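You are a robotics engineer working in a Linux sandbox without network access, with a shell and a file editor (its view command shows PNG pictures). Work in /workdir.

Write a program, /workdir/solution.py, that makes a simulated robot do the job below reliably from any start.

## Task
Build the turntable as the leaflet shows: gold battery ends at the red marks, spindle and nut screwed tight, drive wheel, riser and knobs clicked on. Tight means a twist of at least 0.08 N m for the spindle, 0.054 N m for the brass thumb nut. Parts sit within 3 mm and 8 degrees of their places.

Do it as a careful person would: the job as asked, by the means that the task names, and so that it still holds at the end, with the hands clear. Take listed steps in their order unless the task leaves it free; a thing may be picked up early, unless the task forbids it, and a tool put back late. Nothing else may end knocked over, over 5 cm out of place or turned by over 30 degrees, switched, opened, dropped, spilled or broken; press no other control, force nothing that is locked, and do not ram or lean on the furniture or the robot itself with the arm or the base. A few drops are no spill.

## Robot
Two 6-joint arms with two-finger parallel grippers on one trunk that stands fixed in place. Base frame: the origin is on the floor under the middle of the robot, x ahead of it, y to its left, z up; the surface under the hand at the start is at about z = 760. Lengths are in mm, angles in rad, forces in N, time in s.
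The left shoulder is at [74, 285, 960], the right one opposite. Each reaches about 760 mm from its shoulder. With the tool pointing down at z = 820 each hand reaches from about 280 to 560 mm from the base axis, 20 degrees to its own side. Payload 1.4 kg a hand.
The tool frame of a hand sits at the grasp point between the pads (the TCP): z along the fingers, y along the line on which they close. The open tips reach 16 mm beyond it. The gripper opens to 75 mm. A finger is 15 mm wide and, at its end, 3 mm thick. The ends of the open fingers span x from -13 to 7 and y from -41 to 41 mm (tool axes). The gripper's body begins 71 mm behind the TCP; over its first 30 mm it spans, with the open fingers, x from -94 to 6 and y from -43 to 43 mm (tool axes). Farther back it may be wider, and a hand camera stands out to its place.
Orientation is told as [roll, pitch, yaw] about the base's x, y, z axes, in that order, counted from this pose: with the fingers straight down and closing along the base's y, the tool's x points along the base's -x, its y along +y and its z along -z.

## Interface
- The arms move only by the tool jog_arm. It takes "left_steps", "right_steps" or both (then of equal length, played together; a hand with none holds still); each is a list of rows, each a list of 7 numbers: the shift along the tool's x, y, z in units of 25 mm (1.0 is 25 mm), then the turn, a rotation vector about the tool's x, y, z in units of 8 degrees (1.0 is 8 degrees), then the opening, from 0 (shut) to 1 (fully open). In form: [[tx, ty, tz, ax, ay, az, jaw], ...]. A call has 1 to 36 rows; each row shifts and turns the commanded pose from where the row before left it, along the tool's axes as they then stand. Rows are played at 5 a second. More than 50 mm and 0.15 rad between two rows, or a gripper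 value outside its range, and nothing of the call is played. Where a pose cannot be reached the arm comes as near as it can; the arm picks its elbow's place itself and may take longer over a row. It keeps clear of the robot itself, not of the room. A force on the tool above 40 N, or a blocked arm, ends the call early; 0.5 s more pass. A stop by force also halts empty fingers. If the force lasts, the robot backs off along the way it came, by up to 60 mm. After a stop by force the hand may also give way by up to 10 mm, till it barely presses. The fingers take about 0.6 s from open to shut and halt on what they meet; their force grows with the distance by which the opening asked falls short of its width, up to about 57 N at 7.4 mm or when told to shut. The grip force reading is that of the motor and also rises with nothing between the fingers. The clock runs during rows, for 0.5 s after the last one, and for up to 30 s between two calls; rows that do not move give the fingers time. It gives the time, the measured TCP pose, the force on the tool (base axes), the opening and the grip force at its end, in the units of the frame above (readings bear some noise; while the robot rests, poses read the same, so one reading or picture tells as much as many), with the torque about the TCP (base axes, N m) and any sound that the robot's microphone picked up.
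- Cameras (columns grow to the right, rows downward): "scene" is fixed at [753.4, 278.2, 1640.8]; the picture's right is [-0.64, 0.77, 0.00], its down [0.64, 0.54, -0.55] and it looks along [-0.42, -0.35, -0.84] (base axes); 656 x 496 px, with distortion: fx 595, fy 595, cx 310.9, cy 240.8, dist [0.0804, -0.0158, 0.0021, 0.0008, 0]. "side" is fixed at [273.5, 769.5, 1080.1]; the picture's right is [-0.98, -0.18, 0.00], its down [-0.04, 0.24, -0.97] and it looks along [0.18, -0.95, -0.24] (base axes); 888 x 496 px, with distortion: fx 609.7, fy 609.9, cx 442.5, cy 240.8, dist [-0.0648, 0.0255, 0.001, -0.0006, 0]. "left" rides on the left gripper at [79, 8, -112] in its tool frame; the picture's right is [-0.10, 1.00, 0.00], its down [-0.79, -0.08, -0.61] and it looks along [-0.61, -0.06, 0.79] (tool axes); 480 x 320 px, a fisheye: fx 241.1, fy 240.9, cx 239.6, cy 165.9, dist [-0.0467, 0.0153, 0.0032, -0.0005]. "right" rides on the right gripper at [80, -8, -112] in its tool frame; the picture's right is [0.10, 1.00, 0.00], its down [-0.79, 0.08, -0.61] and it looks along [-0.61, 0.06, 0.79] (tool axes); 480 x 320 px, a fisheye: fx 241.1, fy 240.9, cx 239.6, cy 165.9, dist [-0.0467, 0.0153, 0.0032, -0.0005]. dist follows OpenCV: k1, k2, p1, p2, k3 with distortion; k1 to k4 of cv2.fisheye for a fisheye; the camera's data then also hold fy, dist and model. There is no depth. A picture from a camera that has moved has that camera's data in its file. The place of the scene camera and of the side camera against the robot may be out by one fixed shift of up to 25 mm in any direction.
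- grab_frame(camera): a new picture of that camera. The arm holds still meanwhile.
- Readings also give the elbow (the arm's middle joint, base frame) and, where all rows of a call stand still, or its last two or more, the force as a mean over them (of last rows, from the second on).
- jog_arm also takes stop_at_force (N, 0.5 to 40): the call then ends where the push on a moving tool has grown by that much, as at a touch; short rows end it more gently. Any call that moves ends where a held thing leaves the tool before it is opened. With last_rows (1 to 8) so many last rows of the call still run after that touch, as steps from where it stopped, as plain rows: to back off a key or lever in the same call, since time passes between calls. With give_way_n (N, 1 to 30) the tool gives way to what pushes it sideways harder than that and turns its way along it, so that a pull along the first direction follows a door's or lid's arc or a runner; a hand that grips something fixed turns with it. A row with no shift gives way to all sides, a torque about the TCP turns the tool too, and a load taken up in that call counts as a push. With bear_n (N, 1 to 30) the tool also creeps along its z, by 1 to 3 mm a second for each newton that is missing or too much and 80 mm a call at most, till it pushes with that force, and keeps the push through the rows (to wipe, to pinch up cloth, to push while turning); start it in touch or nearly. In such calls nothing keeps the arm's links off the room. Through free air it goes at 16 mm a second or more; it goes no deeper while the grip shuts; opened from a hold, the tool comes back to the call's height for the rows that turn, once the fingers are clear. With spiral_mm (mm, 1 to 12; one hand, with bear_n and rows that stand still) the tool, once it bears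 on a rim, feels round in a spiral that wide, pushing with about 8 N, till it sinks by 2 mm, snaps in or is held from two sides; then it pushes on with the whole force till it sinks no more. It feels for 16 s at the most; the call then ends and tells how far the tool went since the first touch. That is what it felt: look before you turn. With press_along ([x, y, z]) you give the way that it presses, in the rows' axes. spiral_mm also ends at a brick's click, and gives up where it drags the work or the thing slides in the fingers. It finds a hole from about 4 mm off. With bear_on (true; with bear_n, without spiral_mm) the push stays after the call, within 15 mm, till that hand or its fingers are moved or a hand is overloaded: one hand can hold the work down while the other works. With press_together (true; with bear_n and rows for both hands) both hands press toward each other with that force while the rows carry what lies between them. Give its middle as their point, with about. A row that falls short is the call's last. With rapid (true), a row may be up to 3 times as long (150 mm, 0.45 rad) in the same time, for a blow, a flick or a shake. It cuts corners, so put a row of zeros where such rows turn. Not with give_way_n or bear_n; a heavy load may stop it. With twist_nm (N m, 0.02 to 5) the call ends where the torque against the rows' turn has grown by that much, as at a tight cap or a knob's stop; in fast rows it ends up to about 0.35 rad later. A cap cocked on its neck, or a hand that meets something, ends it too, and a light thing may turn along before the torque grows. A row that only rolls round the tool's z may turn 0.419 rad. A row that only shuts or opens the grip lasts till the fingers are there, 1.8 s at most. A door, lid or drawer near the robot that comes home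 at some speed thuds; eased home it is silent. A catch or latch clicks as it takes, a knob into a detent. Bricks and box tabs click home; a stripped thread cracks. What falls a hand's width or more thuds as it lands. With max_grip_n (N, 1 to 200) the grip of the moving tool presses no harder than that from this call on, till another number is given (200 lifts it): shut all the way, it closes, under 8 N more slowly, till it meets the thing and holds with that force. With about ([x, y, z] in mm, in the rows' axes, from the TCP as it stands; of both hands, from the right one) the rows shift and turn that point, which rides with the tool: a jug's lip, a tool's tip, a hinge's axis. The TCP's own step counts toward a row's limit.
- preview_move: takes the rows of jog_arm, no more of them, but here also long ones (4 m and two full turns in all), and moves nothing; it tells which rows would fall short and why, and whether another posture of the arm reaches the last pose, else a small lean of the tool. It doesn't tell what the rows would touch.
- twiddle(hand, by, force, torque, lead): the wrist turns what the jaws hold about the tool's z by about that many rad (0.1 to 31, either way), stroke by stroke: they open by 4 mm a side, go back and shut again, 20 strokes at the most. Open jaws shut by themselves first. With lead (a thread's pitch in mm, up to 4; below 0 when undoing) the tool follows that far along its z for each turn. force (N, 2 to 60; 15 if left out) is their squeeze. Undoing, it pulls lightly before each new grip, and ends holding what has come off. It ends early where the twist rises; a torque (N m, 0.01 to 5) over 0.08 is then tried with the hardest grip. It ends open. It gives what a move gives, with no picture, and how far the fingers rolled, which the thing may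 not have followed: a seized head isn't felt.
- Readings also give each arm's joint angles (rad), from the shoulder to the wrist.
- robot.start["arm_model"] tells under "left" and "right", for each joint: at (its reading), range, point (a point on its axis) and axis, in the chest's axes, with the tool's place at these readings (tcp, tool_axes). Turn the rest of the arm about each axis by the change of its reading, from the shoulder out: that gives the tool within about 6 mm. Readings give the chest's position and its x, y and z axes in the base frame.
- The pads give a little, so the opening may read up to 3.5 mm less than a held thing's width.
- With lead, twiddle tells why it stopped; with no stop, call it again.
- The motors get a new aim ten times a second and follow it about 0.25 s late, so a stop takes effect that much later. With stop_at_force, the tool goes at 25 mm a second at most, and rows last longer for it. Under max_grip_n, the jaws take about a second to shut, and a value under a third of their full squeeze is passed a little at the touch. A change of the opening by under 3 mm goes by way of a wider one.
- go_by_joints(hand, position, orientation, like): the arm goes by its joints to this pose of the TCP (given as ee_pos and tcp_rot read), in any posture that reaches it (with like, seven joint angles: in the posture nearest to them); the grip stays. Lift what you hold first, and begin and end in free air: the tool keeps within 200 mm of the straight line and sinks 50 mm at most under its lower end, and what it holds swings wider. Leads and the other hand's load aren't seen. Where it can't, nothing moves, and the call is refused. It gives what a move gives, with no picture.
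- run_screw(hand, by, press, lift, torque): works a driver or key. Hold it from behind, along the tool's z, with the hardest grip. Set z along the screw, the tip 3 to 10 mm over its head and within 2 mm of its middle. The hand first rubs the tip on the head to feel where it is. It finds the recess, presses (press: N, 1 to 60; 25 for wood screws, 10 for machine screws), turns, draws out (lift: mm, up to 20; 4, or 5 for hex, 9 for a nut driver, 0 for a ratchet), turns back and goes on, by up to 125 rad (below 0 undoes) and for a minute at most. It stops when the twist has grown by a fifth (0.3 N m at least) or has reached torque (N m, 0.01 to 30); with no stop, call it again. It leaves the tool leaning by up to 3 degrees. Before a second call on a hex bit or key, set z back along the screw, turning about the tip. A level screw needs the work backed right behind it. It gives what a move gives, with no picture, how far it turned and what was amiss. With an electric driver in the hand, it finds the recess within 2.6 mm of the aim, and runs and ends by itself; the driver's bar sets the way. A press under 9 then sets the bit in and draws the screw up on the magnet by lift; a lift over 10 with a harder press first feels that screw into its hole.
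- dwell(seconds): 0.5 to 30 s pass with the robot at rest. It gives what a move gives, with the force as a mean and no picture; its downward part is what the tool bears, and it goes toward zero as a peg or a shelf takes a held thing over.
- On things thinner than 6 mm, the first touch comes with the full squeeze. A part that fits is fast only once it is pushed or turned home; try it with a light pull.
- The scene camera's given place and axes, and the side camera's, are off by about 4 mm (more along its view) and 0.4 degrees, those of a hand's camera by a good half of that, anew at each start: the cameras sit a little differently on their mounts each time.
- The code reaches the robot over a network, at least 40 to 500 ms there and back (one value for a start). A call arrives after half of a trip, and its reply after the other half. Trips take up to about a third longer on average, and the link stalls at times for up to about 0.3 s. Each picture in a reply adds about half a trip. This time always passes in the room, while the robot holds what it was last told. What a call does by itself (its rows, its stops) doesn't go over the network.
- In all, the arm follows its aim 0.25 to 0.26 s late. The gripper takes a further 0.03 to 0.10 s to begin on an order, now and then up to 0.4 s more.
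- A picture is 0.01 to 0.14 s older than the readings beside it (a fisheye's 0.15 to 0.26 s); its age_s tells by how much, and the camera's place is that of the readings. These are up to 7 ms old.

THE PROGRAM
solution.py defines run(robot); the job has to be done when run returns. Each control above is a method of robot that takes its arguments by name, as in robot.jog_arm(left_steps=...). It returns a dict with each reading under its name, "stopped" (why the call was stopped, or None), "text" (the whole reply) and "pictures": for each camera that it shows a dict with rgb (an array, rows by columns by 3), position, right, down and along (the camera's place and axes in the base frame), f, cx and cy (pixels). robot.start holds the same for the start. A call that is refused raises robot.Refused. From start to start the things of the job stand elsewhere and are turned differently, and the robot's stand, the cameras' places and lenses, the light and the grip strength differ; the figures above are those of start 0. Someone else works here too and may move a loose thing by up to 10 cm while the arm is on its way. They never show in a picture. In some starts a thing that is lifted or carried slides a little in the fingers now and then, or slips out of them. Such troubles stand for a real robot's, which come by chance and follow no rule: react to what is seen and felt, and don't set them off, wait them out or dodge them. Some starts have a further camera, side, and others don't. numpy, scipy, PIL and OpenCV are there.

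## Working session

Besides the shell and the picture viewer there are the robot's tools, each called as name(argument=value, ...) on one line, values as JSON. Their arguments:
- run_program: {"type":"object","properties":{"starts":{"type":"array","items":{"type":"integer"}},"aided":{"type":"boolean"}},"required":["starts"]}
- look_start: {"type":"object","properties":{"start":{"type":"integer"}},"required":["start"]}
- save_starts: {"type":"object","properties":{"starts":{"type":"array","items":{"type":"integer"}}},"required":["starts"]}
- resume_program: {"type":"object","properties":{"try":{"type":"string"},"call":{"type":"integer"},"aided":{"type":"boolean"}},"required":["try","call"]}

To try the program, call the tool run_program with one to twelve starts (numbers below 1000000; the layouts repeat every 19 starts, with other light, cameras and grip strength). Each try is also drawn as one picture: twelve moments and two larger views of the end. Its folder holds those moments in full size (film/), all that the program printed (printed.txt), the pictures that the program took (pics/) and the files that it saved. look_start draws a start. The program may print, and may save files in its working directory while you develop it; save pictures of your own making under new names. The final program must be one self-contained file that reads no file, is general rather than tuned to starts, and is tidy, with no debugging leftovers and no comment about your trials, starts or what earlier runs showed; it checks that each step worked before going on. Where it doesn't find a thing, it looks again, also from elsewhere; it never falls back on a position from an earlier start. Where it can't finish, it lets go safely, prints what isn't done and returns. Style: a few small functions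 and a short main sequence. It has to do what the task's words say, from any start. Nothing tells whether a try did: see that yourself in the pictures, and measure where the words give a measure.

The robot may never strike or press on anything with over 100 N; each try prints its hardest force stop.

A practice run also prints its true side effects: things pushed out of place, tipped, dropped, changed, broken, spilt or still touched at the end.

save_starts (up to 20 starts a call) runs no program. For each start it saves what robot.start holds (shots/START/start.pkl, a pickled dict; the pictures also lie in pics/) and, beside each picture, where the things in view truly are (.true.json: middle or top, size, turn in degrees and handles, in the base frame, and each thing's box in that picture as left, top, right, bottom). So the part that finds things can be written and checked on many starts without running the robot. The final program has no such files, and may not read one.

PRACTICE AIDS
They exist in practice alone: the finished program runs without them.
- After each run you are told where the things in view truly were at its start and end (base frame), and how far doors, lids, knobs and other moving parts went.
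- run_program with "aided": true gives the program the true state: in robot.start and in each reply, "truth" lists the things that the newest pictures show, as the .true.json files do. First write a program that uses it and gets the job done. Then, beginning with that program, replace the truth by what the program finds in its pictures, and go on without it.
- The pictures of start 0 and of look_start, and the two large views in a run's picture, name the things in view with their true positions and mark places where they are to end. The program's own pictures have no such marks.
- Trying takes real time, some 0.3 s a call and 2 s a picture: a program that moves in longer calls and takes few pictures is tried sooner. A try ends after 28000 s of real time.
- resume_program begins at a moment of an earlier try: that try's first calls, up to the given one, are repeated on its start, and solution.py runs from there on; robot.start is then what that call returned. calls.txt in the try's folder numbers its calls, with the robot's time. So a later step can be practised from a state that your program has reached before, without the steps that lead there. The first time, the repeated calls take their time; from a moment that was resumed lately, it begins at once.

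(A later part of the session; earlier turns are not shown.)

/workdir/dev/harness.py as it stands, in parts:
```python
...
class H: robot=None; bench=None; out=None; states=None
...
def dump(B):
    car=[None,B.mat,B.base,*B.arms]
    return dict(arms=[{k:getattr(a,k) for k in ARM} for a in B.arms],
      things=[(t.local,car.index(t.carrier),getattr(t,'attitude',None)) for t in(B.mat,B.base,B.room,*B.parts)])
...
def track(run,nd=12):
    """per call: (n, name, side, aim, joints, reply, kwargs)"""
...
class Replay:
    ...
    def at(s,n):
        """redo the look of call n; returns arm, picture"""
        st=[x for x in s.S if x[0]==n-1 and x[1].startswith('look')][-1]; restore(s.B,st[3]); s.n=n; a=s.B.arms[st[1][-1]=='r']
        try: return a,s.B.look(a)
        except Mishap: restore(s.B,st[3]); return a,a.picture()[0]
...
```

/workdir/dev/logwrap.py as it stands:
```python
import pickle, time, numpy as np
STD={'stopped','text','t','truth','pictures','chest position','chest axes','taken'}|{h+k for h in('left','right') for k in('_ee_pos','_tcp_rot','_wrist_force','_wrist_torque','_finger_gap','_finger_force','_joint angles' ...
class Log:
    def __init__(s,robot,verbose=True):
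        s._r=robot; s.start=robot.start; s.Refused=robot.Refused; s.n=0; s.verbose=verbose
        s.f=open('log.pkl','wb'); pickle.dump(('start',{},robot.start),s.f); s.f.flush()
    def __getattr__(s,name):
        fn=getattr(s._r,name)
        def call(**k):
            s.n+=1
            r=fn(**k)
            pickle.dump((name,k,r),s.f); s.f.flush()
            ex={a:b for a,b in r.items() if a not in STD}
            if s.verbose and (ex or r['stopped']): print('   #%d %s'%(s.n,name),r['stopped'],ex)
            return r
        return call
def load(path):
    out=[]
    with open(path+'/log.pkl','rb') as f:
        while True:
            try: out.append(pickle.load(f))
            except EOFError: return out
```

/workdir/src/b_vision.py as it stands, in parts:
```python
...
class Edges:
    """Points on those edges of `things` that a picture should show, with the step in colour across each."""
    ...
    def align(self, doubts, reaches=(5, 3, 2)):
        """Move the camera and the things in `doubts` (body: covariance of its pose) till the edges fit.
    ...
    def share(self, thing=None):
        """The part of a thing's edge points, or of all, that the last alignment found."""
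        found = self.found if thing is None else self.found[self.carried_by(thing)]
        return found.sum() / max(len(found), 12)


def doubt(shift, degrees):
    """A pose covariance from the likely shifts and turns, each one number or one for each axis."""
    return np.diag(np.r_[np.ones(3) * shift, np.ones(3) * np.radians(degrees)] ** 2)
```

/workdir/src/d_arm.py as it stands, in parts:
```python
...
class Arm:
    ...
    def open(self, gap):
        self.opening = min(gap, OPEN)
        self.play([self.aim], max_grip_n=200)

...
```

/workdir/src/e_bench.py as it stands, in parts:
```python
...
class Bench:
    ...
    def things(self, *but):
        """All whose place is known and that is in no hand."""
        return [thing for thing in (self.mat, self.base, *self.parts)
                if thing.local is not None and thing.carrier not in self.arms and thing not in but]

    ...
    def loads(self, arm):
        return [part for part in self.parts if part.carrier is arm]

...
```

run_program(starts=[0,2,12], aided=true)

```text
start 0: the program ran to its end; ended at 1816 s after 886 calls; force stops 0; side effects: none; picture: runs/012_start0/film.png
truly, at the start (base frame, mm): roller middle [532.0, -142.0, 783.0], turned -90.0 degrees; roller middle [532.0, -198.0, 783.0], turned -90.0 degrees; roller middle [532.0, -254.0, 783.0], turned -90.0 degrees; roller middle [532.0, -310.0, 783.0], turned -90.0 degrees; battery middle [378.0, -141.0, 779.0], turned -90.0 degrees; battery middle [378.0, -193.0, 779.0], turned -90.0 degrees; circuit board middle [456.0, -312.0, 784.0], turned -90.0 degrees; motor middle [492.0, -431.0, 772.0], turned -37.0 degrees; ball bearing middle [358.0, 140.0, 780.0], turned -90.0 degrees; turntable platter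 middle [480.0, 210.0, 782.0], turned -90.0 degrees; spacer washer middle [358.0, 195.0, 779.0], turned -90.0 degrees; drive wheel middle [458.0, -197.0, 774.0], turned -90.0 degrees; spindle middle [411.0, -262.0, 799.0], turned -171.0 degrees; brass thumb nut middle [317.0, 164.0, 766.0], turned -115.0 degrees; display riser middle [334.0, 288.0, 786.0], turned 95.0 degrees; control knob middle [378.0, -250.0, 776.0], turned -90.0 degrees
truly, at the end (base frame, mm): roller middle [508.0, 40.0, 797.0], turned -45.0 degrees; roller middle [426.0, 41.0, 797.0], turned -135.0 degrees; roller middle [508.0, -42.0, 797.0], turned -135.0 degrees; roller middle [426.0, -42.0, 797.0], turned -45.0 degrees; battery middle [467.0, 36.0, 786.0], turned 90.0 degrees; battery middle [466.0, -37.0, 786.0], turned -91.0 degrees; circuit board middle [415.0, -1.0, 793.0], turned -90.0 degrees; motor middle [527.0, -1.0, 791.0], turned 33.0 degrees; ball bearing middle [467.0, -1.0, 805.0], turned 0.0 degrees; turntable platter middle [467.0, 0.0, 812.0], turned -121.0 degrees; spacer washer middle [467.0, 0.0, 827.0], turned -40.0 degrees; drive wheel middle [527.0, -1.0, 801.0], turned -79.0 degrees; spindle middle [467.0, -1.0, 810.0], turned 148.0 degrees; brass thumb nut middle [467.0, -1.0, 836.0], turned -155.0 degrees; display riser middle [467.0, 0.0, 831.0], turned 146.0 degrees; control knob middle [366.0, 24.0, 797.0], turned -10.0 degrees
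cpu 61.978332173

start 2: the program ran to its end; ended at 1627 s after 842 calls; force stops 0; side effects: none; picture: runs/012_start2/film.png
truly, at the start (base frame, mm): roller middle [482.0, -42.0, 783.0], turned -90.0 degrees; roller middle [482.0, -98.0, 783.0], turned -90.0 degrees; roller middle [482.0, -154.0, 783.0], turned -90.0 degrees; roller middle [482.0, -210.0, 783.0], turned -90.0 degrees; battery middle [328.0, -41.0, 779.0], turned -90.0 degrees; battery middle [328.0, -93.0, 779.0], turned -90.0 degrees; circuit board middle [406.0, -212.0, 784.0], turned -90.0 degrees; motor middle [233.0, -21.0, 772.0], turned 130.0 degrees; ball bearing middle [308.0, 240.0, 780.0], turned -90.0 degrees; turntable platter middle [430.0, 310.0, 782.0], turned -90.0 degrees; spacer washer middle [308.0, 295.0, 779.0], turned -90.0 degrees; drive wheel middle [408.0, -97.0, 774.0], turned -90.0 degrees; spindle middle [408.0, -152.0, 801.0], turned -90.0 degrees; brass thumb nut middle [232.0, 267.0, 766.0], turned 10.0 degrees; display riser middle [289.0, 416.0, 786.0], turned -132.0 degrees; control knob middle [234.0, -117.0, 767.0], turned -170.0 degrees
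truly, at the end (base frame, mm): roller middle [459.0, 140.0, 797.0], turned -45.0 degrees; roller middle [377.0, 141.0, 797.0], turned 45.0 degrees; roller middle [459.0, 59.0, 797.0], turned -135.0 degrees; roller middle [377.0, 59.0, 797.0], turned -45.0 degrees; battery middle [418.0, 135.0, 786.0], turned 90.0 degrees; battery middle [418.0, 64.0, 786.0], turned -90.0 degrees; circuit board middle [366.0, 100.0, 793.0], turned -90.0 degrees; motor middle [478.0, 100.0, 791.0], turned 1.0 degrees; ball bearing middle [419.0, 100.0, 805.0], turned 160.0 degrees; turntable platter middle [418.0, 100.0, 812.0], turned -131.0 degrees; spacer washer middle [419.0, 100.0, 827.0], turned 150.0 degrees; drive wheel middle [478.0, 100.0, 801.0], turned -71.0 degrees; spindle middle [418.0, 100.0, 810.0], turned -112.0 degrees; brass thumb nut middle [418.0, 100.0, 836.0], turned -99.0 degrees; display riser middle [418.0, 100.0, 831.0], turned 79.0 degrees; control knob middle [317.0, 124.0, 797.0], turned 47.0 degrees
cpu 66.46992005

start 12: the program ran to its end; ended at 2141 s after 975 calls; force stops 0; side effects: none; picture: runs/012_start12/film.png
truly, at the start (base frame, mm): roller middle [432.0, 8.0, 783.0], turned -90.0 degrees; roller middle [432.0, -48.0, 783.0], turned -90.0 degrees; roller middle [432.0, -104.0, 783.0], turned -90.0 degrees; roller middle [432.0, -160.0, 783.0], turned -90.0 degrees; battery middle [278.0, 9.0, 779.0], turned -90.0 degrees; battery middle [278.0, -43.0, 779.0], turned -90.0 degrees; circuit board middle [356.0, -162.0, 784.0], turned -90.0 degrees; motor middle [193.0, 136.0, 772.0], turned -86.0 degrees; ball bearing middle [258.0, 290.0, 780.0], turned -90.0 degrees; turntable platter middle [380.0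, 360.0, 782.0], turned -90.0 degrees; spacer washer middle [258.0, 345.0, 779.0], turned -90.0 degrees; drive wheel middle [380.0, -59.0, 774.0], turned -59.0 degrees; spindle middle [327.0, -129.0, 799.0], turned -14.0 degrees; brass thumb nut middle [185.0, 442.0, 766.0], turned 69.0 degrees; display riser middle [327.0, 550.0, 777.0], turned 29.0 degrees; control knob middle [184.0, -80.0, 767.0], turned -48.0 degrees
truly, at the end (base frame, mm): roller middle [409.0, 192.0, 797.0], turned -45.0 degrees; roller middle [326.0, 192.0, 797.0], turned -135.0 degrees; roller middle [408.0, 110.0, 797.0], turned -135.0 degrees; roller middle [326.0, 110.0, 797.0], turned -45.0 degrees; battery middle [367.0, 187.0, 786.0], turned 90.0 degrees; battery middle [397.0, 159.0, 786.0], turned -40.0 degrees; circuit board middle [315.0, 152.0, 793.0], turned -90.0 degrees; motor middle [427.0, 151.0, 791.0], turned -15.0 degrees; turntable platter middle [368.0, 151.0, 812.0], turned -158.0 degrees; drive wheel middle [427.0, 151.0, 801.0], turned 157.0 degrees; spindle middle [367.0, 151.0, 810.0], turned -153.0 degrees; brass thumb nut middle [367.0, 151.0, 836.0], turned -132.0 degrees; display riser middle [368.0, 151.0, 831.0], turned -62.0 degrees; control knob middle [184.0, -80.0, 767.0], turned -48.0 degrees; control knob middle [217.0, -186.0, 767.0], turned 174.0 degrees; turntable base middle [350.0, 151.0, 785.0], turned -90.0 degrees
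battery stopped in row 2 (left hand): the held thing left the tool; the commanded pose is now the measured one
board it does not go in
knob left hand out of reach, approached as far as the arm can
cpu 84.290013861
```

```bash
cd /workdir; for r in 0 2 12; do echo == $r; grep -E "PLAN|DIP|SUNK|PRESSED|MISHAP|!|swing" runs/012_start$r/notes.txt | cut -c1-150 | sed 's/^#[0-9]* \(DIP [a-z]*\|SUNK\|PRESSED\)/~\1/' | tr '\n' ' ' | sed 's/ \(#[0-9]* PLAN\)/\n\1/g; s/~DIP [a-z]*/D/g; s/~SUNK/S/g; s/~PRESSED/P/g' | cut -c1-700; echo; done
```

```text
== 0
#16 PLAN roller 0 right (25, 0) base (27, 45) t=30 D 0 [0.,0.] [-1.4,-0.5,-4.4] S 1.97 P [-1.4,-0.1,-1.3]
#46 PLAN roller 1 right (10, 0) base (14, -45) t=71 D 0 [0.,0.] [-1.2,-0.5,-4.7] S -0.31 P [-0.3,0.1,0.4]
#69 PLAN roller 2 right (10, 0) base (14, -45) t=103 D 0 [0.,0.] [-0.4,-0.4,-4.1] S -0.37 P [0.4,-1.6,-0.3]
#92 PLAN roller 3 right (10, 0) base (10, 45) t=137 D 0 [0.,0.] [-1.2,0.7,-5.] S -1.14 P [-1.6,0.3,-1.2]
#118 PLAN battery 4 right (0, 0) mat (0, 90) t=173
#137 PLAN battery 4 left (15, -90) base (15, 0) t=202 D 0 [0.,0.] [-0.6,-0.5,-3.8] S -0.25 P [-0.5,-1.,-0.1]
#162 PLAN battery 5 right (10, 0) base (10, 0) t=246 D 0 [0.,0.] [-1.,-0.,-4.7] S -0.01 P [-0.6,-0.8,-0.]
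#187 PLAN board 6 right (10, 0) base (10, 0) t=285 D 0 [0.,0.] [-0.6,-0.7,-3.4] S 0.16 P [-0.7,-0.7,0.5]
#219 PLAN motor 7 right (25, -20) base (25, 50) t=327 D 0 [0.,0.] [-0.4,1.,-2.4] S -0.97 P [-0.2,1.4,0.]
#253 PLAN wheel 8 right (25, 20) base (25, 30) t=374 D 0 [0.,0.] [0.1,0.1,-2.3] S 0.50 #271   ! jog_arm None {'heard': 'snap'} P [0.4,-0.3,-0.6]
#276 PLAN spindle 9 right (15, 80) base (15, 40) t=406 D 0 [0.,0.] [-0.3,-0.6,-3.3] S 0 P [0.1,-0.3,6.5] #297 swing 90 -90 6.45 #298   ! jog_arm stopped in row 4 (right hand): the torque grew by the amount asked; the commanded pose is now the measured one {'stopped in row 4 (ri #344   ! jog_arm stopped in row 28 (right hand): the torque grew by the amount asked; the commanded pose is now the measured one {'stopped in row 28 (
#542 PLAN bearing 10 left (15, -100) base (15, -31) t=1199 D 0 [0.,0.] [-1.1,-0.2,-3.3] S -0.96 P [-1.,-1.5,-0.7]
#574 PLAN platter 11 left (20, -10) base (20, -40) t=1247 D 0 [0.,0.] [-2.3,1.2,-2.7] S 29.67 D 1 [0.,0.] [-2.2,0.7,-2.9] S 29.48 D 2 [0.2,0.] [-3.2,1.8,-2.4] S 29.64 D 3 [0.2,0.] [-2.7,0.9,-2.5] S 29.84 P [-1.4,0.8,23.8]
#639 PLAN washer 12 left (20, -90) base (20, -40) t=1328 D 0 [0.,0.] [-0.6,0.1,-2.5] S 1.93 P [0.7,-0.5,-0.1]
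#659 PLAN nut 13 left (20, 0) base (20, -40) t=1357 D 0 [0.,0.] [-0.1,0.4,-4.5] S 0 P [0.6,1.2,8.] #683 swing 90 -80 7.97 #697   ! jog_arm stopped in row 4 (left hand): the torque grew by the amount asked; the commanded pose is now the measured one {'stopped in row 4 (lef #764   ! jog_arm stopped in row 23 (left hand): the held thing left the tool; the commanded pose is now the measured one {'stopped in row 23 (left han #771   ! jog_arm stopped in row 18 (left hand): the held thing left the tool; the commanded pose is now the measured one {'stopped in row 18 (left han #778   ! jog_arm stopped in row 13 (left hand): the held thing left the tool; the commanded pose is now the measured one {'st
#788 PLAN knob 14 right (0, 60) base (0, 140) t=1683 D 0 [0.,0.] [0.1,0.4,-3.3] S 1.94 #809   ! jog_arm None {'heard': 'snap'} P [0.5,-0.4,0.5]
#814 PLAN riser 16 left (15, -90) base (15, -40) t=1724 D 0 [0.,0.] [-0.2,0.6,-1.7] D 1 [0.2,-0.8] [0.4,0.2,-1.1] D 2 [-0.5,-1.] [-1.3,-0.9,-0.6] D 3 [0.5,-1.2] [0.8,-1.8,0.5] D 4 [1.5,0.] [1.8,-1.9,-1.1] D 5 [-1.2,0.8] [-0.9,0.1,-4.1] S 1.43 #882   ! jog_arm None {'heard': 'snap'} P [-1.2,0.,-0.2] 

== 2
#16 PLAN roller 0 left (18, 0) base (15, 45) t=26 D 0 [0.,0.] [-0.2,-0.6,-2.8] S -1.21 P [-0.2,-0.9,-1.4]
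#43 PLAN roller 1 right (14, 0) base (22, 135) t=58 D 0 [0.,0.] [-1.7,-0.8,-3.3] S -0.71 P [-2.6,-0.1,-0.6]
#65 PLAN roller 2 right (5, 0) base (21, -45) t=92 D 0 [0.,0.] [-1.2,-1.6,-4.4] S 1.57 P [-0.4,-1.3,1.6]
#97 PLAN roller 3 right (10, 0) base (10, 45) t=129 D 0 [0.,0.] [0.2,-0.6,-3.4] S 0.79 P [-0.3,-0.3,1.2]
#118 PLAN battery 4 right (0, 0) mat (0, 135) t=156
#131 PLAN battery 4 left (0, -45) base (0, 0) t=177 D 0 [0.,0.] [-0.6,0.6,-6.] S -0.74 P [0.,-0.7,-0.]
#159 PLAN battery 5 left (10, 0) base (10, 0) t=215 D 0 [0.,0.] [-0.4,0.2,-5.2] S 0.15 P [-1.6,-1.8,0.8]
#184 PLAN board 6 right (15, 0) base (15, 0) t=244 D 0 [0.,0.] [0.,0.6,0.9] D 1 [0.,-0.8] [0.2,-0.9,0.1] D 2 [-1.2,0.] [-1.8,-1.2,-3.8] S -0.70 P [-0.4,-1.5,-0.]
#236 PLAN motor 7 left (0, 10) base (0, -120) t=301 D 0 [0.,0.] [-0.3,0.6,-3.8] S 2.23 P [-0.8,1.,2.5]
#263 PLAN wheel 8 left (20, -50) base (20, -30) t=342 D 0 [0.,0.] [-0.6,0.,-4.5] #278   ! jog_arm None {'heard': 'snap'} S -0.33 P [-1.,-1.6,-0.4]
#284 PLAN spindle 9 left (25, -50) base (25, -70) t=368 D 0 [0.,0.] [0.,-0.2,-3.9] S 0 P [0.3,-0.5,8.2] #310 swing 120 -60 8.24 #311   ! jog_arm stopped in row 3 (left hand): the torque grew by the amount asked; the commanded pose is now the measured one {'stopped in row 3 (lef #358   ! jog_arm stopped in row 27 (left hand): the torque grew by the amount asked; the commanded pose is now the measured one {'stopped in row 27 (l
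#538 PLAN bearing 10 left (0, -10) base (0, -120) t=1066 D 0 [0.,0.] [0.,0.5,-4.2] S 0.15 P [0.5,1.,0.7]
#563 PLAN platter 11 left (0, -80) base (0, -120) t=1097 D 0 [0.,0.] [0.1,0.6,-7.5] S -0.92 P [0.5,1.4,-0.9]
#590 PLAN washer 12 left (0, 0) base (0, -120) t=1128 D 0 [0.,0.] [-0.4,-0.5,-6.4] S -0.56 P [-0.7,-1.6,-0.3]
#618 PLAN nut 13 left (-5, -10) base (-5, -120) t=1164 D 0 [0.,0.] [0.1,-0.,-3.7] S 0 P [0.4,0.3,8.9] #637 swing 160 -20 8.86 #737   ! jog_arm stopped in row 9 (left hand): the torque grew by the amount asked; the commanded pose is now the measured one {'stopped in row 9 (lef #746   ! jog_arm stopped in row 15 (left hand): the held thing left the tool; the commanded pose is now the measured one {'stopped in row 15 (left han #761   ! jog_arm stopped in row 14 (left hand): the held thing left the tool; the commanded pose is now the measured one {'stopped in row 14 (left han #778   ! jog_arm stopped in row 15 (left hand): the held thing left the tool; the commanded pose is now the measured one 
#788 PLAN knob 14 left (-5, 20) base (-5, -120) t=1558 D 0 [0.,0.] [-0.7,1.6,-4.7] S 2.20 #810   ! jog_arm None {'heard': 'snap'} P [0.3,2.1,1.8]
#815 PLAN riser 16 left (0, 30) base (0, -120) t=1592 D 0 [0.,0.] [-1.,0.4,-4.3] S 0.72 #838   ! jog_arm None {'heard': 'snap'} P [-1.3,-0.5,0.] 

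== 12
#16 PLAN roller 0 left (11, 0) base (5, 45) t=27 D 0 [0.,0.] [-0.8,-0.3,-5.1] S -0.15 P [-0.7,-1.8,0.6]
#40 PLAN roller 1 left (11, 0) base (5, -45) t=58 D 0 [0.,0.] [-0.4,0.1,-5.5] S -0.39 P [-0.7,-0.6,0.2]
#65 PLAN roller 2 left (18, 0) base (15, -45) t=89 D 0 [0.,0.] [-1.5,-0.,-4.6] S -0.16 P [-1.4,-1.,0.6]
#90 PLAN roller 3 right (15, 0) base (15, 45) t=121 D 0 [0.,0.] [-0.4,-1.3,-4.3] S 0.91 P [-0.3,-0.,1.1]
#122 PLAN battery 4 left (0, 0) mat (0, 45) t=162
#137 PLAN battery 4 left (5, -135) base (5, 0) t=194 D 0 [0.,0.] [-1.3,-0.6,-5.8] S -0.84 P [-0.1,-1.2,0.2]
#155 PLAN battery 5 left (0, 0) base (0, 0) t=225 #164   ! jog_arm stopped in row 2 (left hand): the held thing left the tool; the commanded pose is now the measured one {'stopped in row 2 (left hand)
#167 PLAN board 6 right (20, 0) base (20, 0) t=244 D 0 [0.,0.] [0.5,0.3,0.1] D 1 [-0.8,-0.2] [-1.,0.2,-0.1] D 2 [0.2,-1.] [-0.5,-0.1,0.6] D 3 [0.8,-1.2] [1.,-0.5,-0.2] D 4 [-0.2,-1.5] [-0.2,-1.8,-0.] D 5 [0.,1.8] [0.4,0.8,0.5] D 6 [-0.8,1.8] [-0.4,2.1,0.1] D 7 [-1.8,-1.] [-1.4,-0.2,-0.9] D 8 [2.,0.5] [1.4,0.,0.4] D 9 [1.,-1.8] [-0.4,-1.9,-0.2]
#288 PLAN motor 7 left (-10, 0) base (-10, 60) t=369 D 0 [0.,0.] [0.6,0.2,0.1] D 1 [-0.8,-0.2] [-0.7,-0.2,-1.7] D 2 [0.2,-1.2] [0.4,-1.,-2.1] D 3 [-0.2,1.2] [-0.2,1.9,-2.7] S 2.90 P [-0.2,1.9,4.2]
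#336 PLAN wheel 8 left (0, 40) base (0, -100) t=430 D 0 [0.,0.] [-1.2,-0.3,-2.4] S 1.96 #350   ! jog_arm None {'heard': 'snap'} P [-1.2,-2.2,-2.1]
#355 PLAN spindle 9 left (-5, 40) base (-5, -100) t=459 D 0 [0.,0.] [-0.5,-1.1,-3.3] S 0 P [-0.4,-1.8,8.3] #372 swing 140 -40 8.28 #410   ! jog_arm stopped in row 29 (left hand): the torque grew by the amount asked; the commanded pose is now the measured one {'stopped in row 29 (l
#584 PLAN bearing 10 left (-5, 0) base (-5, 50) t=1195 D 0 [0.,0.] [-0.,0.4,-2.1] D 1 [0.,-0.8] [-0.5,-0.3,-3.1] S -1.50 P [0.3,1.1,-1.]
#613 PLAN platter 11 left (0, 10) base (0, -90) t=1231 D 0 [0.,0.] [-0.,-1.1,-1.2] D 1 [0.,0.5] [-0.6,0.4,-7.7] S 2.83 P [-1.1,0.4,3.7]
#649 PLAN washer 12 left (-5, 10) base (-5, -99) t=1274 D 0 [0.,0.] [-1.3,-0.2,-1.5] D 1 [0.5,0.] [0.3,-1.7,-3.4] S 1.10 P [0.1,-2.,1.9]
#682 PLAN nut 13 left (-15, 80) base (-15, -109) t=1314 D 0 [0.,0.] [0.5,-0.2,-4.1] S 0 P [1.1,0.4,8.6] #705 swing 140 -40 8.58 #713   ! jog_arm stopped in row 3 (left hand): the torque grew by the amount asked; the commanded pose is now the measured one {'stopped in row 3 (lef #780   ! jog_arm stopped in row 22 (left hand): the torque grew by the amount asked; the commanded pose is now the measured one {'stopped in row 22 (l #792   ! jog_arm stopped in row 5 (left hand): the torque grew by the amount asked; the commanded pose is now the measured one {'stopped in row 5 (lef
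#939 PLAN knob 14 left (-5, 0) base (-5, -90) t=2089 #940   ! jog_arm None {'left hand out of reach, approached as far as the arm can': "row 15 (row 15: the arm would meet the robot's body; short by 12.0
#942 PLAN riser 16 left (0, 120) base (0, 30) t=2095 D 0 [0.,0.] [-0.8,-0.1,-2.5] S 7.54 D 1 [0.8,0.] [0.8,0.4,-5.4] S 0.32 #971   ! jog_arm None {'heard': 'snap'} P [2.,1.1,-1.4] 
```

```bash
cd /workdir && grep -E "STROKE|TRUTH|swing" runs/012_start0/notes.txt | sed -n '/swing/,$p' | tr '\n' ' ' | sed 's/ \(#[0-9]* \(STROKE\|swing\)\)/\n\1/g; s/#[0-9]*   TRUTH/T/g; s/STROKE//g'
```

```text
#297 swing 90 -90 6.45
#299  0 -4.42 6.45 [0.2,-0.6,-0.3] -0.03 [-1.4,-0.4,0.5] [0.1,0.,-0.,0.,-0.,0.1] T [0.4,-0.3,1.6] 144.00 0 [788.0, 848.0]
#306  1 -89.42 6.44 [-1.4,2.4,-0.3] 0.04 [1.9,2.8,6.] [-0.1,1.7,0.,0.7,-0.5,-0.5] T [0.4,-0.1,1.2] -35.00 0 [787.0, 847.0]
#312  2 -89.27 5.81 [-2.4,2.8,-0.4] 0.05 [-0.2,-0.3,2.7] [-0.2,1.7,-0.,0.7,-0.7,-0.6] T [0.5,-0.1,0.8] 145.00 0 [786.0, 846.0]
#317  3 -89.59 5.19 [-0.5,1.,-0.5] 0.00 [1.4,0.7,5.5] [-0.,1.4,0.6,0.2,-0.3,-0.4] T [0.5,-0.1,1.4] -34.00 0 [786.0, 846.0]
#323  4 -89.42 4.57 [-1.8,2.5,-3.6] 0.03 [-0.1,0.8,4.1] [-0.,0.9,0.9,0.2,-0.8,-0.5] T [0.4,-0.,1.1] 146.00 0 [785.0, 845.0]
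#329  5 -89.42 3.94 [-2.3,3.3,-1.3] 0.11 [-0.6,-0.6,3.3] [-0.1,1.1,1.1,-0.,-0.9,-0.5] T [0.5,0.1,0.7] -34.00 0 [784.0, 844.0]
#334  6 -89.60 3.32 [-1.,1.7,-0.3] 0.07 [-1.6,-1.8,3.5] [-0.,1.3,0.8,0.1,-0.5,-0.4] T [0.5,-0.1,1.3] 146.00 0 [784.0, 844.0]
#339  7 -89.39 2.70 [-1.4,1.7,-0.6] 0.05 [-0.9,0.4,3.7] [-0.,1.,1.4,-0.3,-0.5,-0.6] T [0.4,-0.1,0.9] -34.00 0 [783.0, 843.0]
#345  8 -89.82 2.08 [-0.7,1.6,0.5] 0.06 [1.1,-0.4,0.4] [0.,0.,0.,0.,-0.,-0.] T [0.5,0.,1.5] 146.00 0 [783.0, 843.0]
#350  9 -89.63 1.45 [-1.4,1.8,-0.7] 0.00 [0.4,1.9,4.6] [-0.,1.3,0.8,0.1,-0.6,-0.3] T [0.4,0.,1.2] -34.00 0 [782.0, 842.0]
#357  10 -89.65 0.83 [-1.7,1.8,-2.7] 0.02 [-1.9,-1.7,3.1] [-0.1,1.1,0.8,0.1,-0.6,-0.3] T [0.4,0.1,0.8] 147.00 0 [781.0, 841.0]
#362  11 -89.83 0.20 [-1.,1.4,-2.] 0.00 [-1.6,-1.,3.6] [0.,0.6,1.8,-0.6,-0.6,-0.2] T [0.4,-0.1,1.] -33.00 0 [781.0, 841.0]
#368  12 -88.90 0 [-2.4,1.3,-2.8] 0.08 [-3.2,-3.2,1.1] [0.,1.,0.8,0.1,-0.8,-1.1] T [0.4,0.1,0.] 152.00 0 [780.0, 840.0]
#374  13 -88.94 0 [-0.3,0.6,-1.] 0.06 [-0.3,0.1,3.8] [0.,1.4,0.5,0.5,-0.2,-1.1] T [0.5,0.1,0.] 152.00 0 [780.0, 840.0]
#383  14 -88.94 0 [-0.9,1.1,-1.8] 0.11 [-3.,-1.8,3.3] [-0.1,1.,1.1,0.,-0.1,-1.] T [0.5,0.1,0.] 149.00 0 [780.0, 840.0]
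#389  15 -88.89 0 [-1.1,1.6,-0.9] 0.12 [0.6,0.4,5.] [-0.1,1.5,0.3,0.6,-0.4,-1.1] T [0.4,-0.1,0.] 149.00 0 [780.0, 840.0]
#394  16 -89.03 0 [-1.,1.5,-1.8] 0.12 [-1.1,-1.8,2.] [0.,0.8,1.6,-0.3,-0.7,-1.] T [0.4,0.,0.] 149.00 0 [780.0, 840.0]
#399  17 -88.96 0 [0.6,-0.5,0.8] 0.08 [0.7,0.8,3.8] [0.1,1.1,1.6,-0.4,0.1,-1.1] T [0.4,-0.,0.] 149.00 0 [780.0, 840.0]
#411  18 -88.89 0 [-1.7,1.6,-2.2] 0.11 [0.4,0.1,3.5] [-0.,1.6,-0.1,0.9,-0.6,-1.1] T [0.4,0.,0.] 149.00 0 [780.0, 840.0]
#416  19 -88.64 0 [-1.3,1.9,-0.7] 0.06 [-0.9,0.1,2.7] [-0.,1.2,0.9,0.2,-0.6,-1.4] T [0.4,0.3,0.] 149.00 0 [780.0, 840.0]
#423  20 -88.96 0 [-0.5,0.2,-1.8] 0.11 [-1.8,-1.,3.2] [0.,1.3,0.6,0.3,-0.1,-1.1] T [0.4,0.1,0.] 149.00 0 [780.0, 840.0]
#428  21 -89.41 0 [-2.4,2.9,-3.2] 0.09 [0.4,-0.4,3.3] [-0.1,0.6,1.6,-0.4,-1.,-0.5] T [0.4,0.2,0.] 149.00 0 [780.0, 840.0]
#434  22 -89.24 0 [-2.3,1.7,-5.] 0.06 [-2.8,-2.9,1.1] [-0.,1.,0.4,0.5,-0.7,-0.7] T [0.4,0.1,0.] 149.00 0 [780.0, 840.0]
#439  23 -89.16 0 [-0.6,1.1,-1.5] 0.08 [1.8,1.3,3.9] [0.1,0.9,1.3,-0.1,-0.7,-1.] T [0.5,0.1,0.] 149.00 0 [780.0, 840.0]
#448  24 -89.31 0 [-0.4,1.2,-1.3] 0.05 [1.3,-0.4,3.7] [0.,1.1,1.1,0.,-0.4,-0.7] T [0.5,0.2,0.] 149.00 0 [780.0, 840.0]
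#453  25 -89.09 0 [-0.2,0.9,-0.] 0.05 [1.8,1.7,4.6] [0.,1.2,1.1,-0.,-0.3,-1.] T [0.4,0.1,0.] 149.00 0 [780.0, 840.0]
#460  26 -89.34 0 [-2.6,3.,-3.5] 0.03 [1.6,1.7,4.7] [-0.1,1.,0.7,0.3,-0.9,-0.6] T [0.5,-0.5,0.] 148.00 0 [780.0, 840.0]
#466  27 -88.78 0 [-0.8,1.,-0.5] 0.10 [-0.3,0.6,4.4] [-0.1,1.3,0.9,0.2,-0.2,-1.2] T [0.5,-0.7,0.] 148.00 0 [780.0, 840.0]
#474  28 -88.97 0 [-1.4,1.6,-0.9] 0.07 [-2.,-1.8,4.7] [0.,1.2,0.8,0.1,-0.7,-1.1] T [0.5,-0.6,0.] 148.00 0 [780.0, 840.0]
#479  29 -89.00 0 [-1.1,1.9,-0.3] 0.04 [1.3,1.,3.] [0.,1.4,0.6,0.3,-0.7,-1.] T [0.5,-0.6,0.] 148.00 0 [780.0, 840.0]
#485  30 -89.27 0 [-1.7,2.4,-2.6] 0.09 [2.,1.9,4.4] [-0.1,1.1,0.8,0.3,-0.7,-0.7] T [0.5,-0.6,0.] 148.00 0 [780.0, 840.0]
#490  31 -89.14 0 [-1.,1.9,-0.4] 0.07 [0.1,-0.5,4.3] [-0.1,0.8,1.8,-0.5,-0.5,-0.8] T [0.6,-0.3,0.] 148.00 0 [780.0, 840.0]
#495  32 -88.84 0 [-1.4,2.1,-0.6] 0.08 [-0.4,-1.,2.4] [0.,1.1,1.2,-0.1,-0.8,-1.2] T [0.6,-0.6,0.] 148.00 0 [780.0, 840.0]
#501  33 -89.27 0 [-1.3,2.5,-5.4] 0.03 [2.2,2.3,4.5] [0.,0.9,0.5,0.8,-1.,-0.8] T [0.5,-0.5,0.] 148.00 0 [780.0, 840.0]
#506  34 -88.91 0 [-1.3,1.7,-1.] 0.08 [-2.,-1.2,3.5] [-0.1,1.1,1.2,-0.1,-0.5,-1.] T [0.5,-0.4,0.] 148.00 0 [780.0, 840.0]
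#511  35 -88.85 0 [-1.4,1.8,-0.] 0.08 [0.5,-0.1,4.3] [-0.1,1.2,1.2,-0.1,-0.5,-1.1] T [0.5,-0.6,0.] 148.00 0 [780.0, 840.0]
#516  36 -88.99 0 [0.6,-0.1,-0.1] 0.09 [0.9,-0.5,4.4] [0.1,0.9,1.7,-0.4,0.1,-1.1] T [0.4,-0.7,0.] 148.00 0 [780.0, 840.0]
#522  37 -89.06 0 [-2.,1.9,-2.8] 0.06 [-0.3,-1.5,2.4] [-0.1,1.4,0.2,0.6,-0.6,-0.9] T [0.5,-0.6,0.] 148.00 0 [780.0, 840.0]
#529  38 -89.29 0 [-1.1,2.2,-3.7] 0.10 [0.9,1.5,3.1] [-0.,1.1,0.5,0.7,-0.6,-0.7] T [0.5,-0.6,0.] 148.00 0 [780.0, 840.0]
#534  39 -88.96 0 [-1.4,1.1,-1.4] 0.10 [-3.3,-1.4,3.4] [0.1,1.2,0.8,0.2,-0.8,-1.2] T [0.5,-0.6,0.] 148.00 0 [780.0, 840.0] T [0.2,-0.4,0.] 148.00 0 [780.0, 840.0] T [0.7,-0.3,0.5] 0.00 0 [801.0, 808.0] T [0.5,0.,0.8] -121.00 0 [799.0, 825.0] T [0.2,-1.4,0.8] -40.00 0 [825.0, 829.0]
#683 swing 90 -80 7.97
#684  0 -79.91 7.97 [0.4,2.,-2.4] 0.01 [1.,-1.2,4.3] [0.1,1.,1.1,-0.2,-0.3,-0.1] T [0.6,-1.,1.3] 126.00 0 [837.0, 849.0]
#691  1 -80.02 7.70 [-0.2,-0.6,-6.] -0.02 [1.8,-1.3,2.2] [0.1,0.6,1.,0.3,0.4,-0.1] T [0.7,-0.6,0.9] -52.00 0 [836.0, 848.0]
#698  2 82.63 7.11 [1.3,0.9,-4.7] 0.03 [0.4,-1.,-0.6] [-0.,0.,0.,0.1,0.,0.] T [0.5,-0.6,0.9] -70.00 0 [836.0, 848.0]
#703  3 -79.92 7.08 [0.,0.6,-3.4] 0.00 [-1.,0.8,2.6] [0.1,1.2,0.4,0.5,0.1,-0.2] T [0.5,-0.6,1.5] 128.00 0 [836.0, 848.0]
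#708  4 -79.71 6.49 [1.2,-0.2,-0.4] -0.02 [2.5,-2.1,5.8] [0.1,0.6,2.2,-0.6,-0.,-0.4] T [0.6,-0.6,1.1] -51.00 0 [835.0, 847.0]
#713  5 -80.08 5.90 [0.6,0.5,-6.2] 0.07 [-1.6,0.5,1.1] [0.1,0.7,0.8,0.4,-0.2,-0.1] T [0.6,-0.6,1.7] 127.00 0 [835.0, 847.0]
#719  6 -79.92 5.31 [0.3,1.1,-3.2] 0.05 [-2.5,2.2,0.5] [0.1,0.8,1.2,-0.1,-0.2,-0.2] T [0.6,-0.5,1.3] -52.00 0 [834.0, 846.0]
#731  7 -79.92 4.72 [1.1,0.6,-7.] -0.01 [1.1,-0.4,3.] [0.1,0.5,0.8,0.5,-0.3,-0.2] T [0.6,-0.6,0.9] 128.00 0 [833.0, 845.0]
#736  8 -80.06 4.13 [0.3,0.9,-5.4] 0.04 [-2.5,1.2,0.2] [0.1,0.8,0.7,0.3,-0.1,-0.] T [0.5,-0.7,1.5] -53.00 0 [833.0, 845.0]
#742  9 -79.67 3.54 [1.3,2.5,-2.5] 0.04 [-1.7,0.9,1.8] [-0.,1.6,-0.2,0.8,-0.3,-0.3] T [0.5,-0.8,1.] 128.00 0 [832.0, 844.0]
#748  10 -79.71 2.95 [1.2,2.4,-6.8] 0.00 [-3.3,0.8,0.2] [-0.1,1.3,-0.6,1.4,-0.2,-0.2] T [0.6,-0.5,0.6] -53.00 0 [831.0, 843.0]
#754  11 -80.05 2.36 [1.,1.9,-5.7] -0.02 [-1.5,2.5,1.2] [-0.,1.2,-0.2,1.,-0.2,0.1] T [0.5,-0.5,1.2] 129.00 0 [831.0, 843.0]
#759  12 -79.92 1.77 [0.6,-0.5,-2.7] 0.03 [-0.2,-1.,1.8] [0.1,1.2,0.6,0.6,0.2,-0.2] T [0.5,-0.7,0.8] -50.00 0 [830.0, 842.0]
#765  13 -53.23 1.18 [-0.2,-17.8,-6.8] 0.02 [-1.8,0.5,-1.] [0.1,-0.1,0.2,-0.2,-0.1,0.1] T [0.5,-0.4,1.3] -155.00 0 [830.0, 842.0]
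#772  14 -14.97 0.68 [12.6,-12.9,-0.5] 0.01 [-0.7,-0.4,-0.4] [0.1,-0.,-0.,0.,-0.,-0.1] T [0.6,-0.4,1.7] -155.00 0 [830.0, 842.0]
#779  15 19.88 0.32 [18.,-7.2,-1.8] -0.03 [0.4,0.3,-0.1] [-0.1,0.1,-0.1,0.1,0.,-0.] T [0.4,-0.4,1.9] -155.00 0 [830.0, 842.0] T [-0.4,-0.9,2.] -155.00 0 [830.0, 842.0] T [0.1,-0.2,1.5] -10.00 0 [790.0, 805.0] T [0.4,0.3,1.5] 146.00 0 [813.0, 848.0] 
```

```bash
cd /workdir && sed -n '/PLAN platter/,/PLAN washer/p' runs/012_start0/notes.txt | cut -c1-120 | head -32; sed -n '/PLAN battery 5/,/DIP board 3/p' runs/012_start12/notes.txt | cut -c1-120;  sed -n '/DIP motor 2/,/PLAN wheel/p' runs/012_start12/notes.txt | cut -c1-120; grep -A2 '#940' runs/012_start12/notes.txt | cut -c1-600; cd dev; python - <<'E'
from harness import *
T=track('012_start0')
print([(n,r.get(s+'_finger_force')) for n,name,s,a,q,r,k in T[366:392] if s and name!='grab_frame'])
print([(n,r.get(s+'_finger_force')) for n,name,s,a,q,r,k in T[750:765] if s and name!='grab_frame'])
print([(n,name[:2],round(r['t']-1000)) for n,name,s,a,q,r,k in T[750:765] if 't' in r])
E
```

```text
#574 PLAN platter 11 left (20, -10) base (20, -40) t=1247
#576   look l 0.73 1271 [-0.,-4.3,1.9,-0.8,-0.1,-0.3] base [-0.4,-1.1,-0.6]
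#576   spot 0.90 508 [-0.,-0.,0.,0.,0.,-0.]
#581   settle 4 [0.4,0.5,-0.7]
#582   shut 38.90 22.80 [-0.1,-0.2,-0.,0.,0.1,-0.1]
#583   look l 0.75 1126 [0.3,-0.4,-0.3,-0.2,-0.1,-0.2] base [-1.2,-1.7,-0.9]
#583   spot 0.94 482 [-0.,-0.,0.,0.,0.,-0.]
#586   look l 0.68 504 [0.7,4.1,-2.9,0.7,0.1,0.5] base [-1.2,-1.7,-0.9]
#586   inhand 0.74 476 [0.,0.,0.,-0.,-0.,-0.] free [0.8,0.2,-1.5,0.2,-1.,-4.9]
#591   settle 4 [-0.1,-0.4,-0.9]
#592   look l 0.65 520 [0.3,1.,-0.5,0.2,-0.,0.2] base [-1.2,-1.7,-0.9]
#592   inhand 0.74 477 [0.,0.,0.,0.,0.,0.] free [1.,0.1,-1.5,0.2,-1.1,-2.]
#599   settle 7 [0.2,-0.4,4.]
#600 DIP platter 0 [0.,0.] [-2.3,1.2,-2.7]
#601 SUNK 29.67
#606   settle 3 [0.2,-0.8,-0.9]
#607   look l 0.66 524 [-0.4,-0.6,0.1,-0.1,0.,-0.1] base [-1.2,-1.7,-0.9]
#607   inhand 0.72 479 [-0.,-0.,0.,0.,-0.,0.] free [1.,0.2,-1.6,0.2,-1.1,-2.4]
#610   settle 3 [0.4,-0.6,3.4]
#611 DIP platter 1 [0.,0.] [-2.2,0.7,-2.9]
#612 SUNK 29.48
#618   settle 4 [-1.,2.7,-3.6]
#619   look l 0.67 505 [-0.9,-0.9,0.3,-0.,0.,-0.3] base [-1.2,-1.7,-0.9]
#619   inhand 0.74 479 [0.,0.,0.,0.,-0.,-0.] free [1.,0.2,-1.6,0.2,-1.1,-0.9]
#626   settle 7 [0.1,-0.2,5.3]
#627 DIP platter 2 [0.2,0.] [-3.2,1.8,-2.4]
#628 SUNK 29.64
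#631   settle 1 [0.,1.2,-1.5]
#632   look l 0.68 510 [-0.3,-0.6,-0.1,-0.,0.,-0.1] base [-1.2,-1.7,-0.9]
#632   inhand 0.73 479 [0.,0.,0.,0.,-0.,0.] free [0.9,0.2,-1.5,0.2,-1.1,-2.]
#632   settle 0 [0.3,-0.1,2.5]
#633 DIP platter 3 [0.2,0.] [-2.7,0.9,-2.5]
#155 PLAN battery 5 left (0, 0) base (0, 0) t=225
#157   look l 0.82 1817 [-3.,2.4,-0.3,0.6,-0.1,-0.3] base [0.2,-0.1,-0.1]
#157   spot 0.37 145 [-1.8,0.1,0.,-0.,0.,-0.2]
#158   settle 0 [0.5,0.5,0.7]
#159   shut 12.90 17.60 [-1.,-0.6,-0.1,0.,-0.,-0.1]
#160   look l 0.79 1554 [0.2,-0.5,-0.8,0.,-0.,0.] base [0.2,-0.2,-0.]
#160   spot 0.36 74 [0.4,0.,0.,0.,0.,-0.2]
#163   look l 0.76 1780 [0.9,-1.2,2.5,-0.3,-0.2,-0.] base [0.2,-0.,-0.]
#163   inhand 0.23 66 [0.,-0.,0.,0.,0.,-0.] free [0.8,0.,-0.8,0.,-0.5,1.7]
#164   ! jog_arm stopped in row 2 (left hand): the held thing left the tool; the commanded pose is now the measured one 
#167 PLAN board 6 right (20, 0) base (20, 0) t=244
#170   look r 0.74 920 [1.9,0.6,0.4,0.8,-0.3,-0.1] base [1.6,0.7,-0.3]
#170   spot 0.81 145 [-0.1,0.4,0.,0.,0.,-0.6]
#177   settle 6 [-1.1,-0.3,-0.9]
#178   shut 39.00 20.90 [2.2,0.4,3.,0.1,-0.7,-0.]
#179   look r 0.76 895 [-0.1,-0.1,-0.1,-0.1,-0.,0.] base [1.6,0.7,-0.3]
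#179   spot 0.93 105 [-0.1,-0.2,0.,-0.,-0.,-0.2]
#182   look r 0.75 1641 [1.9,-2.8,-0.6,-0.8,-0.7,-0.2] base [0.3,0.2,-0.]
#182   inhand 0.89 162 [0.,0.,0.,-0.,-0.,0.] free [2.4,0.3,-2.,1.1,-0.,1.2]
#185   settle 2 [-0.4,-1.7,-1.]
#186   look r 0.76 1631 [-0.4,0.1,-0.1,-0.1,-0.1,0.1] base [0.3,0.3,-0.1]
#186   inhand 0.86 174 [-0.,0.,-0.,-0.,0.,0.] free [1.5,0.2,-1.,0.9,-1.,1.1]
#190   settle 4 [0.9,0.9,5.]
#191 DIP board 0 [0.,0.] [0.5,0.3,0.1]
#193   settle 0 [0.7,-1.6,-0.5]
#194   look r 0.76 1647 [-1.3,0.9,0.3,0.1,0.,0.2] base [0.3,0.2,-0.1]
#194   inhand 0.87 174 [-0.,0.,-0.,0.,0.,0.] free [1.5,0.2,-1.1,0.7,-0.7,1.]
#194   settle 0 [0.9,0.9,3.8]
#195 DIP board 1 [-0.8,-0.2] [-1.,0.2,-0.1]
#197   settle 0 [-1.2,-1.1,-1.2]
#198   look r 0.76 1654 [-0.4,-0.2,0.4,0.,0.,-0.] base [0.3,0.2,-0.1]
#198   inhand 0.86 176 [0.,0.,0.,0.,-0.,0.] free [1.3,0.2,-1.3,1.,0.4,1.4]
#205   settle 7 [-0.1,0.7,3.8]
#206 DIP board 2 [0.2,-1.] [-0.5,-0.1,0.6]
#210   settle 2 [-0.2,-1.6,-1.4]
#211   look r 0.76 1631 [-0.,0.,-0.9,-0.,-0.,0.] base [0.3,0.2,-0.1]
#211   inhand 0.78 176 [0.,0.,0.,-0.,0.,0.] free [1.3,0.2,-1.3,0.6,0.3,0.9]
#218   settle 7 [0.6,1.3,3.1]
#219 DIP board 3 [0.8,-1.2] [1.,-0.5,-0.2]
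#320 DIP motor 2 [0.2,-1.2] [0.4,-1.,-2.1]
#325   settle 3 [0.3,-0.8,0.2]
#326   look l 0.79 1645 [0.5,2.2,-1.,0.,0.1,0.2] base [0.1,0.,-0.1]
#326   inhand 0.42 96 [0.,-0.,0.,-0.,-0.,-0.] free [-0.8,0.,2.2,2.2,2.9,-0.1]
#328   settle 2 [2.3,-0.2,4.4]
#329 DIP motor 3 [-0.2,1.2] [-0.2,1.9,-2.7]
#330 SUNK 2.90
#332   press 8 [-0.3,-0.1,1.3,0.1,0.1,0.1]
#332 PRESSED [-0.2,1.9,4.2]
#335   look l 0.79 1719 [-0.6,-1.,-0.6,0.,-0.,-0.1] base [0.1,0.2,-0.1]
#335   spot 0.88 73 [0.4,-0.1,0.,0.,0.,-0.]
#335   TRUTH [-0.3,0.,-0.5] -13.00 0 [779.0, 804.0]
#336 PLAN wheel 8 left (0, 40) base (0, -100) t=430
#940   ! jog_arm None {'left hand out of reach, approached as far as the arm can': "row 15 (row 15: the arm would meet the robot's body; short by 12.0 mm and 0.017 rad)"}
#942 PLAN riser 16 left (0, 120) base (0, 30) t=2095
#944   look l 1.00 432 [-4.,-0.2,3.1,-0.5,0.3,1.1] base [0.6,0.5,0.2]
[(366, 0.0), (367, 41.8), (368, 41.2), (369, 0.2), (370, 0.1), (372, 0.0), (373, 35.3), (374, 35.5), (375, 0.0), (376, 0.0), (378, 0.0), (379, 0.0), (380, 0.1), (381, 0.0), (382, 41.7), (383, 42.8), (384, 0.1), (385, 0.1), (387, 0.0), (388, 48.0), (389, 47.8), (390, 0.0), (391, 0.1)]
[(750, 0.0), (752, 0.1), (753, 11.6), (754, 8.1), (755, 0.0), (756, 0.1), (758, 8.4), (759, 7.9), (760, 0.1), (761, 0.0), (763, 8.3), (764, 43.8)]
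[(750, 'jo', 593), (752, 'go', 595), (753, 'jo', 598), (754, 'jo', 604), (755, 'jo', 605), (756, 'jo', 611), (758, 'jo', 614), (759, 'jo', 622), (760, 'jo', 623), (761, 'jo', 629), (763, 'jo', 632), (764, 'jo', 640)]
```

```bash
cd /workdir
cd dev && cat > t30.py <<'E'
"""collect camera fixes from a run"""
from harness import *
out={}
for run in sys.argv[1:]:
    R=Replay(run); H.out=open('/dev/null','w'); T=track(run); rows=[]
    for st in R.S:
        if not st[1].startswith('look'): continue
        n=st[0]+1; a,p=R.at(n); B=R.B
        e=Edges(p,B.things(),B.loads(a)); cov=e.align({p:doubt(5,3),B.base:SLIDING*.25},(3,2))[p]
        hist=[(t[3],t[4]) for t in T[:n] if t[2]==a.side and t[1]!='grab_frame']
        rows.append(dict(n=n,side=a.side,cam=p.frame,cov=cov,q=a.joints,qpic=T[n][4],aim=T[n][3],hist=hist[-8:],err=a.error,mount=a.mount,sh=a.shoulder,load=[l.name for l in B.loads(a)],share=e.share(),N=len(e.owner),prev=T[n-1][1],opening=a.opening))
    pickle.dump(rows,open('/tmp/fix_%s.pkl'%run,'wb'))
E
(python t30.py 012_start0 012_start12 & python t30.py 012_start2; wait); ls -la /tmp/fix*
```

```text
-rw-r--r-- 1 agent agent 297519 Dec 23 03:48 /tmp/fix_012_start0.pkl
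-rw-r--r-- 1 agent agent 335136 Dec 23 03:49 /tmp/fix_012_start12.pkl
-rw-r--r-- 1 agent agent 289198 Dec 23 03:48 /tmp/fix_012_start2.pkl
```

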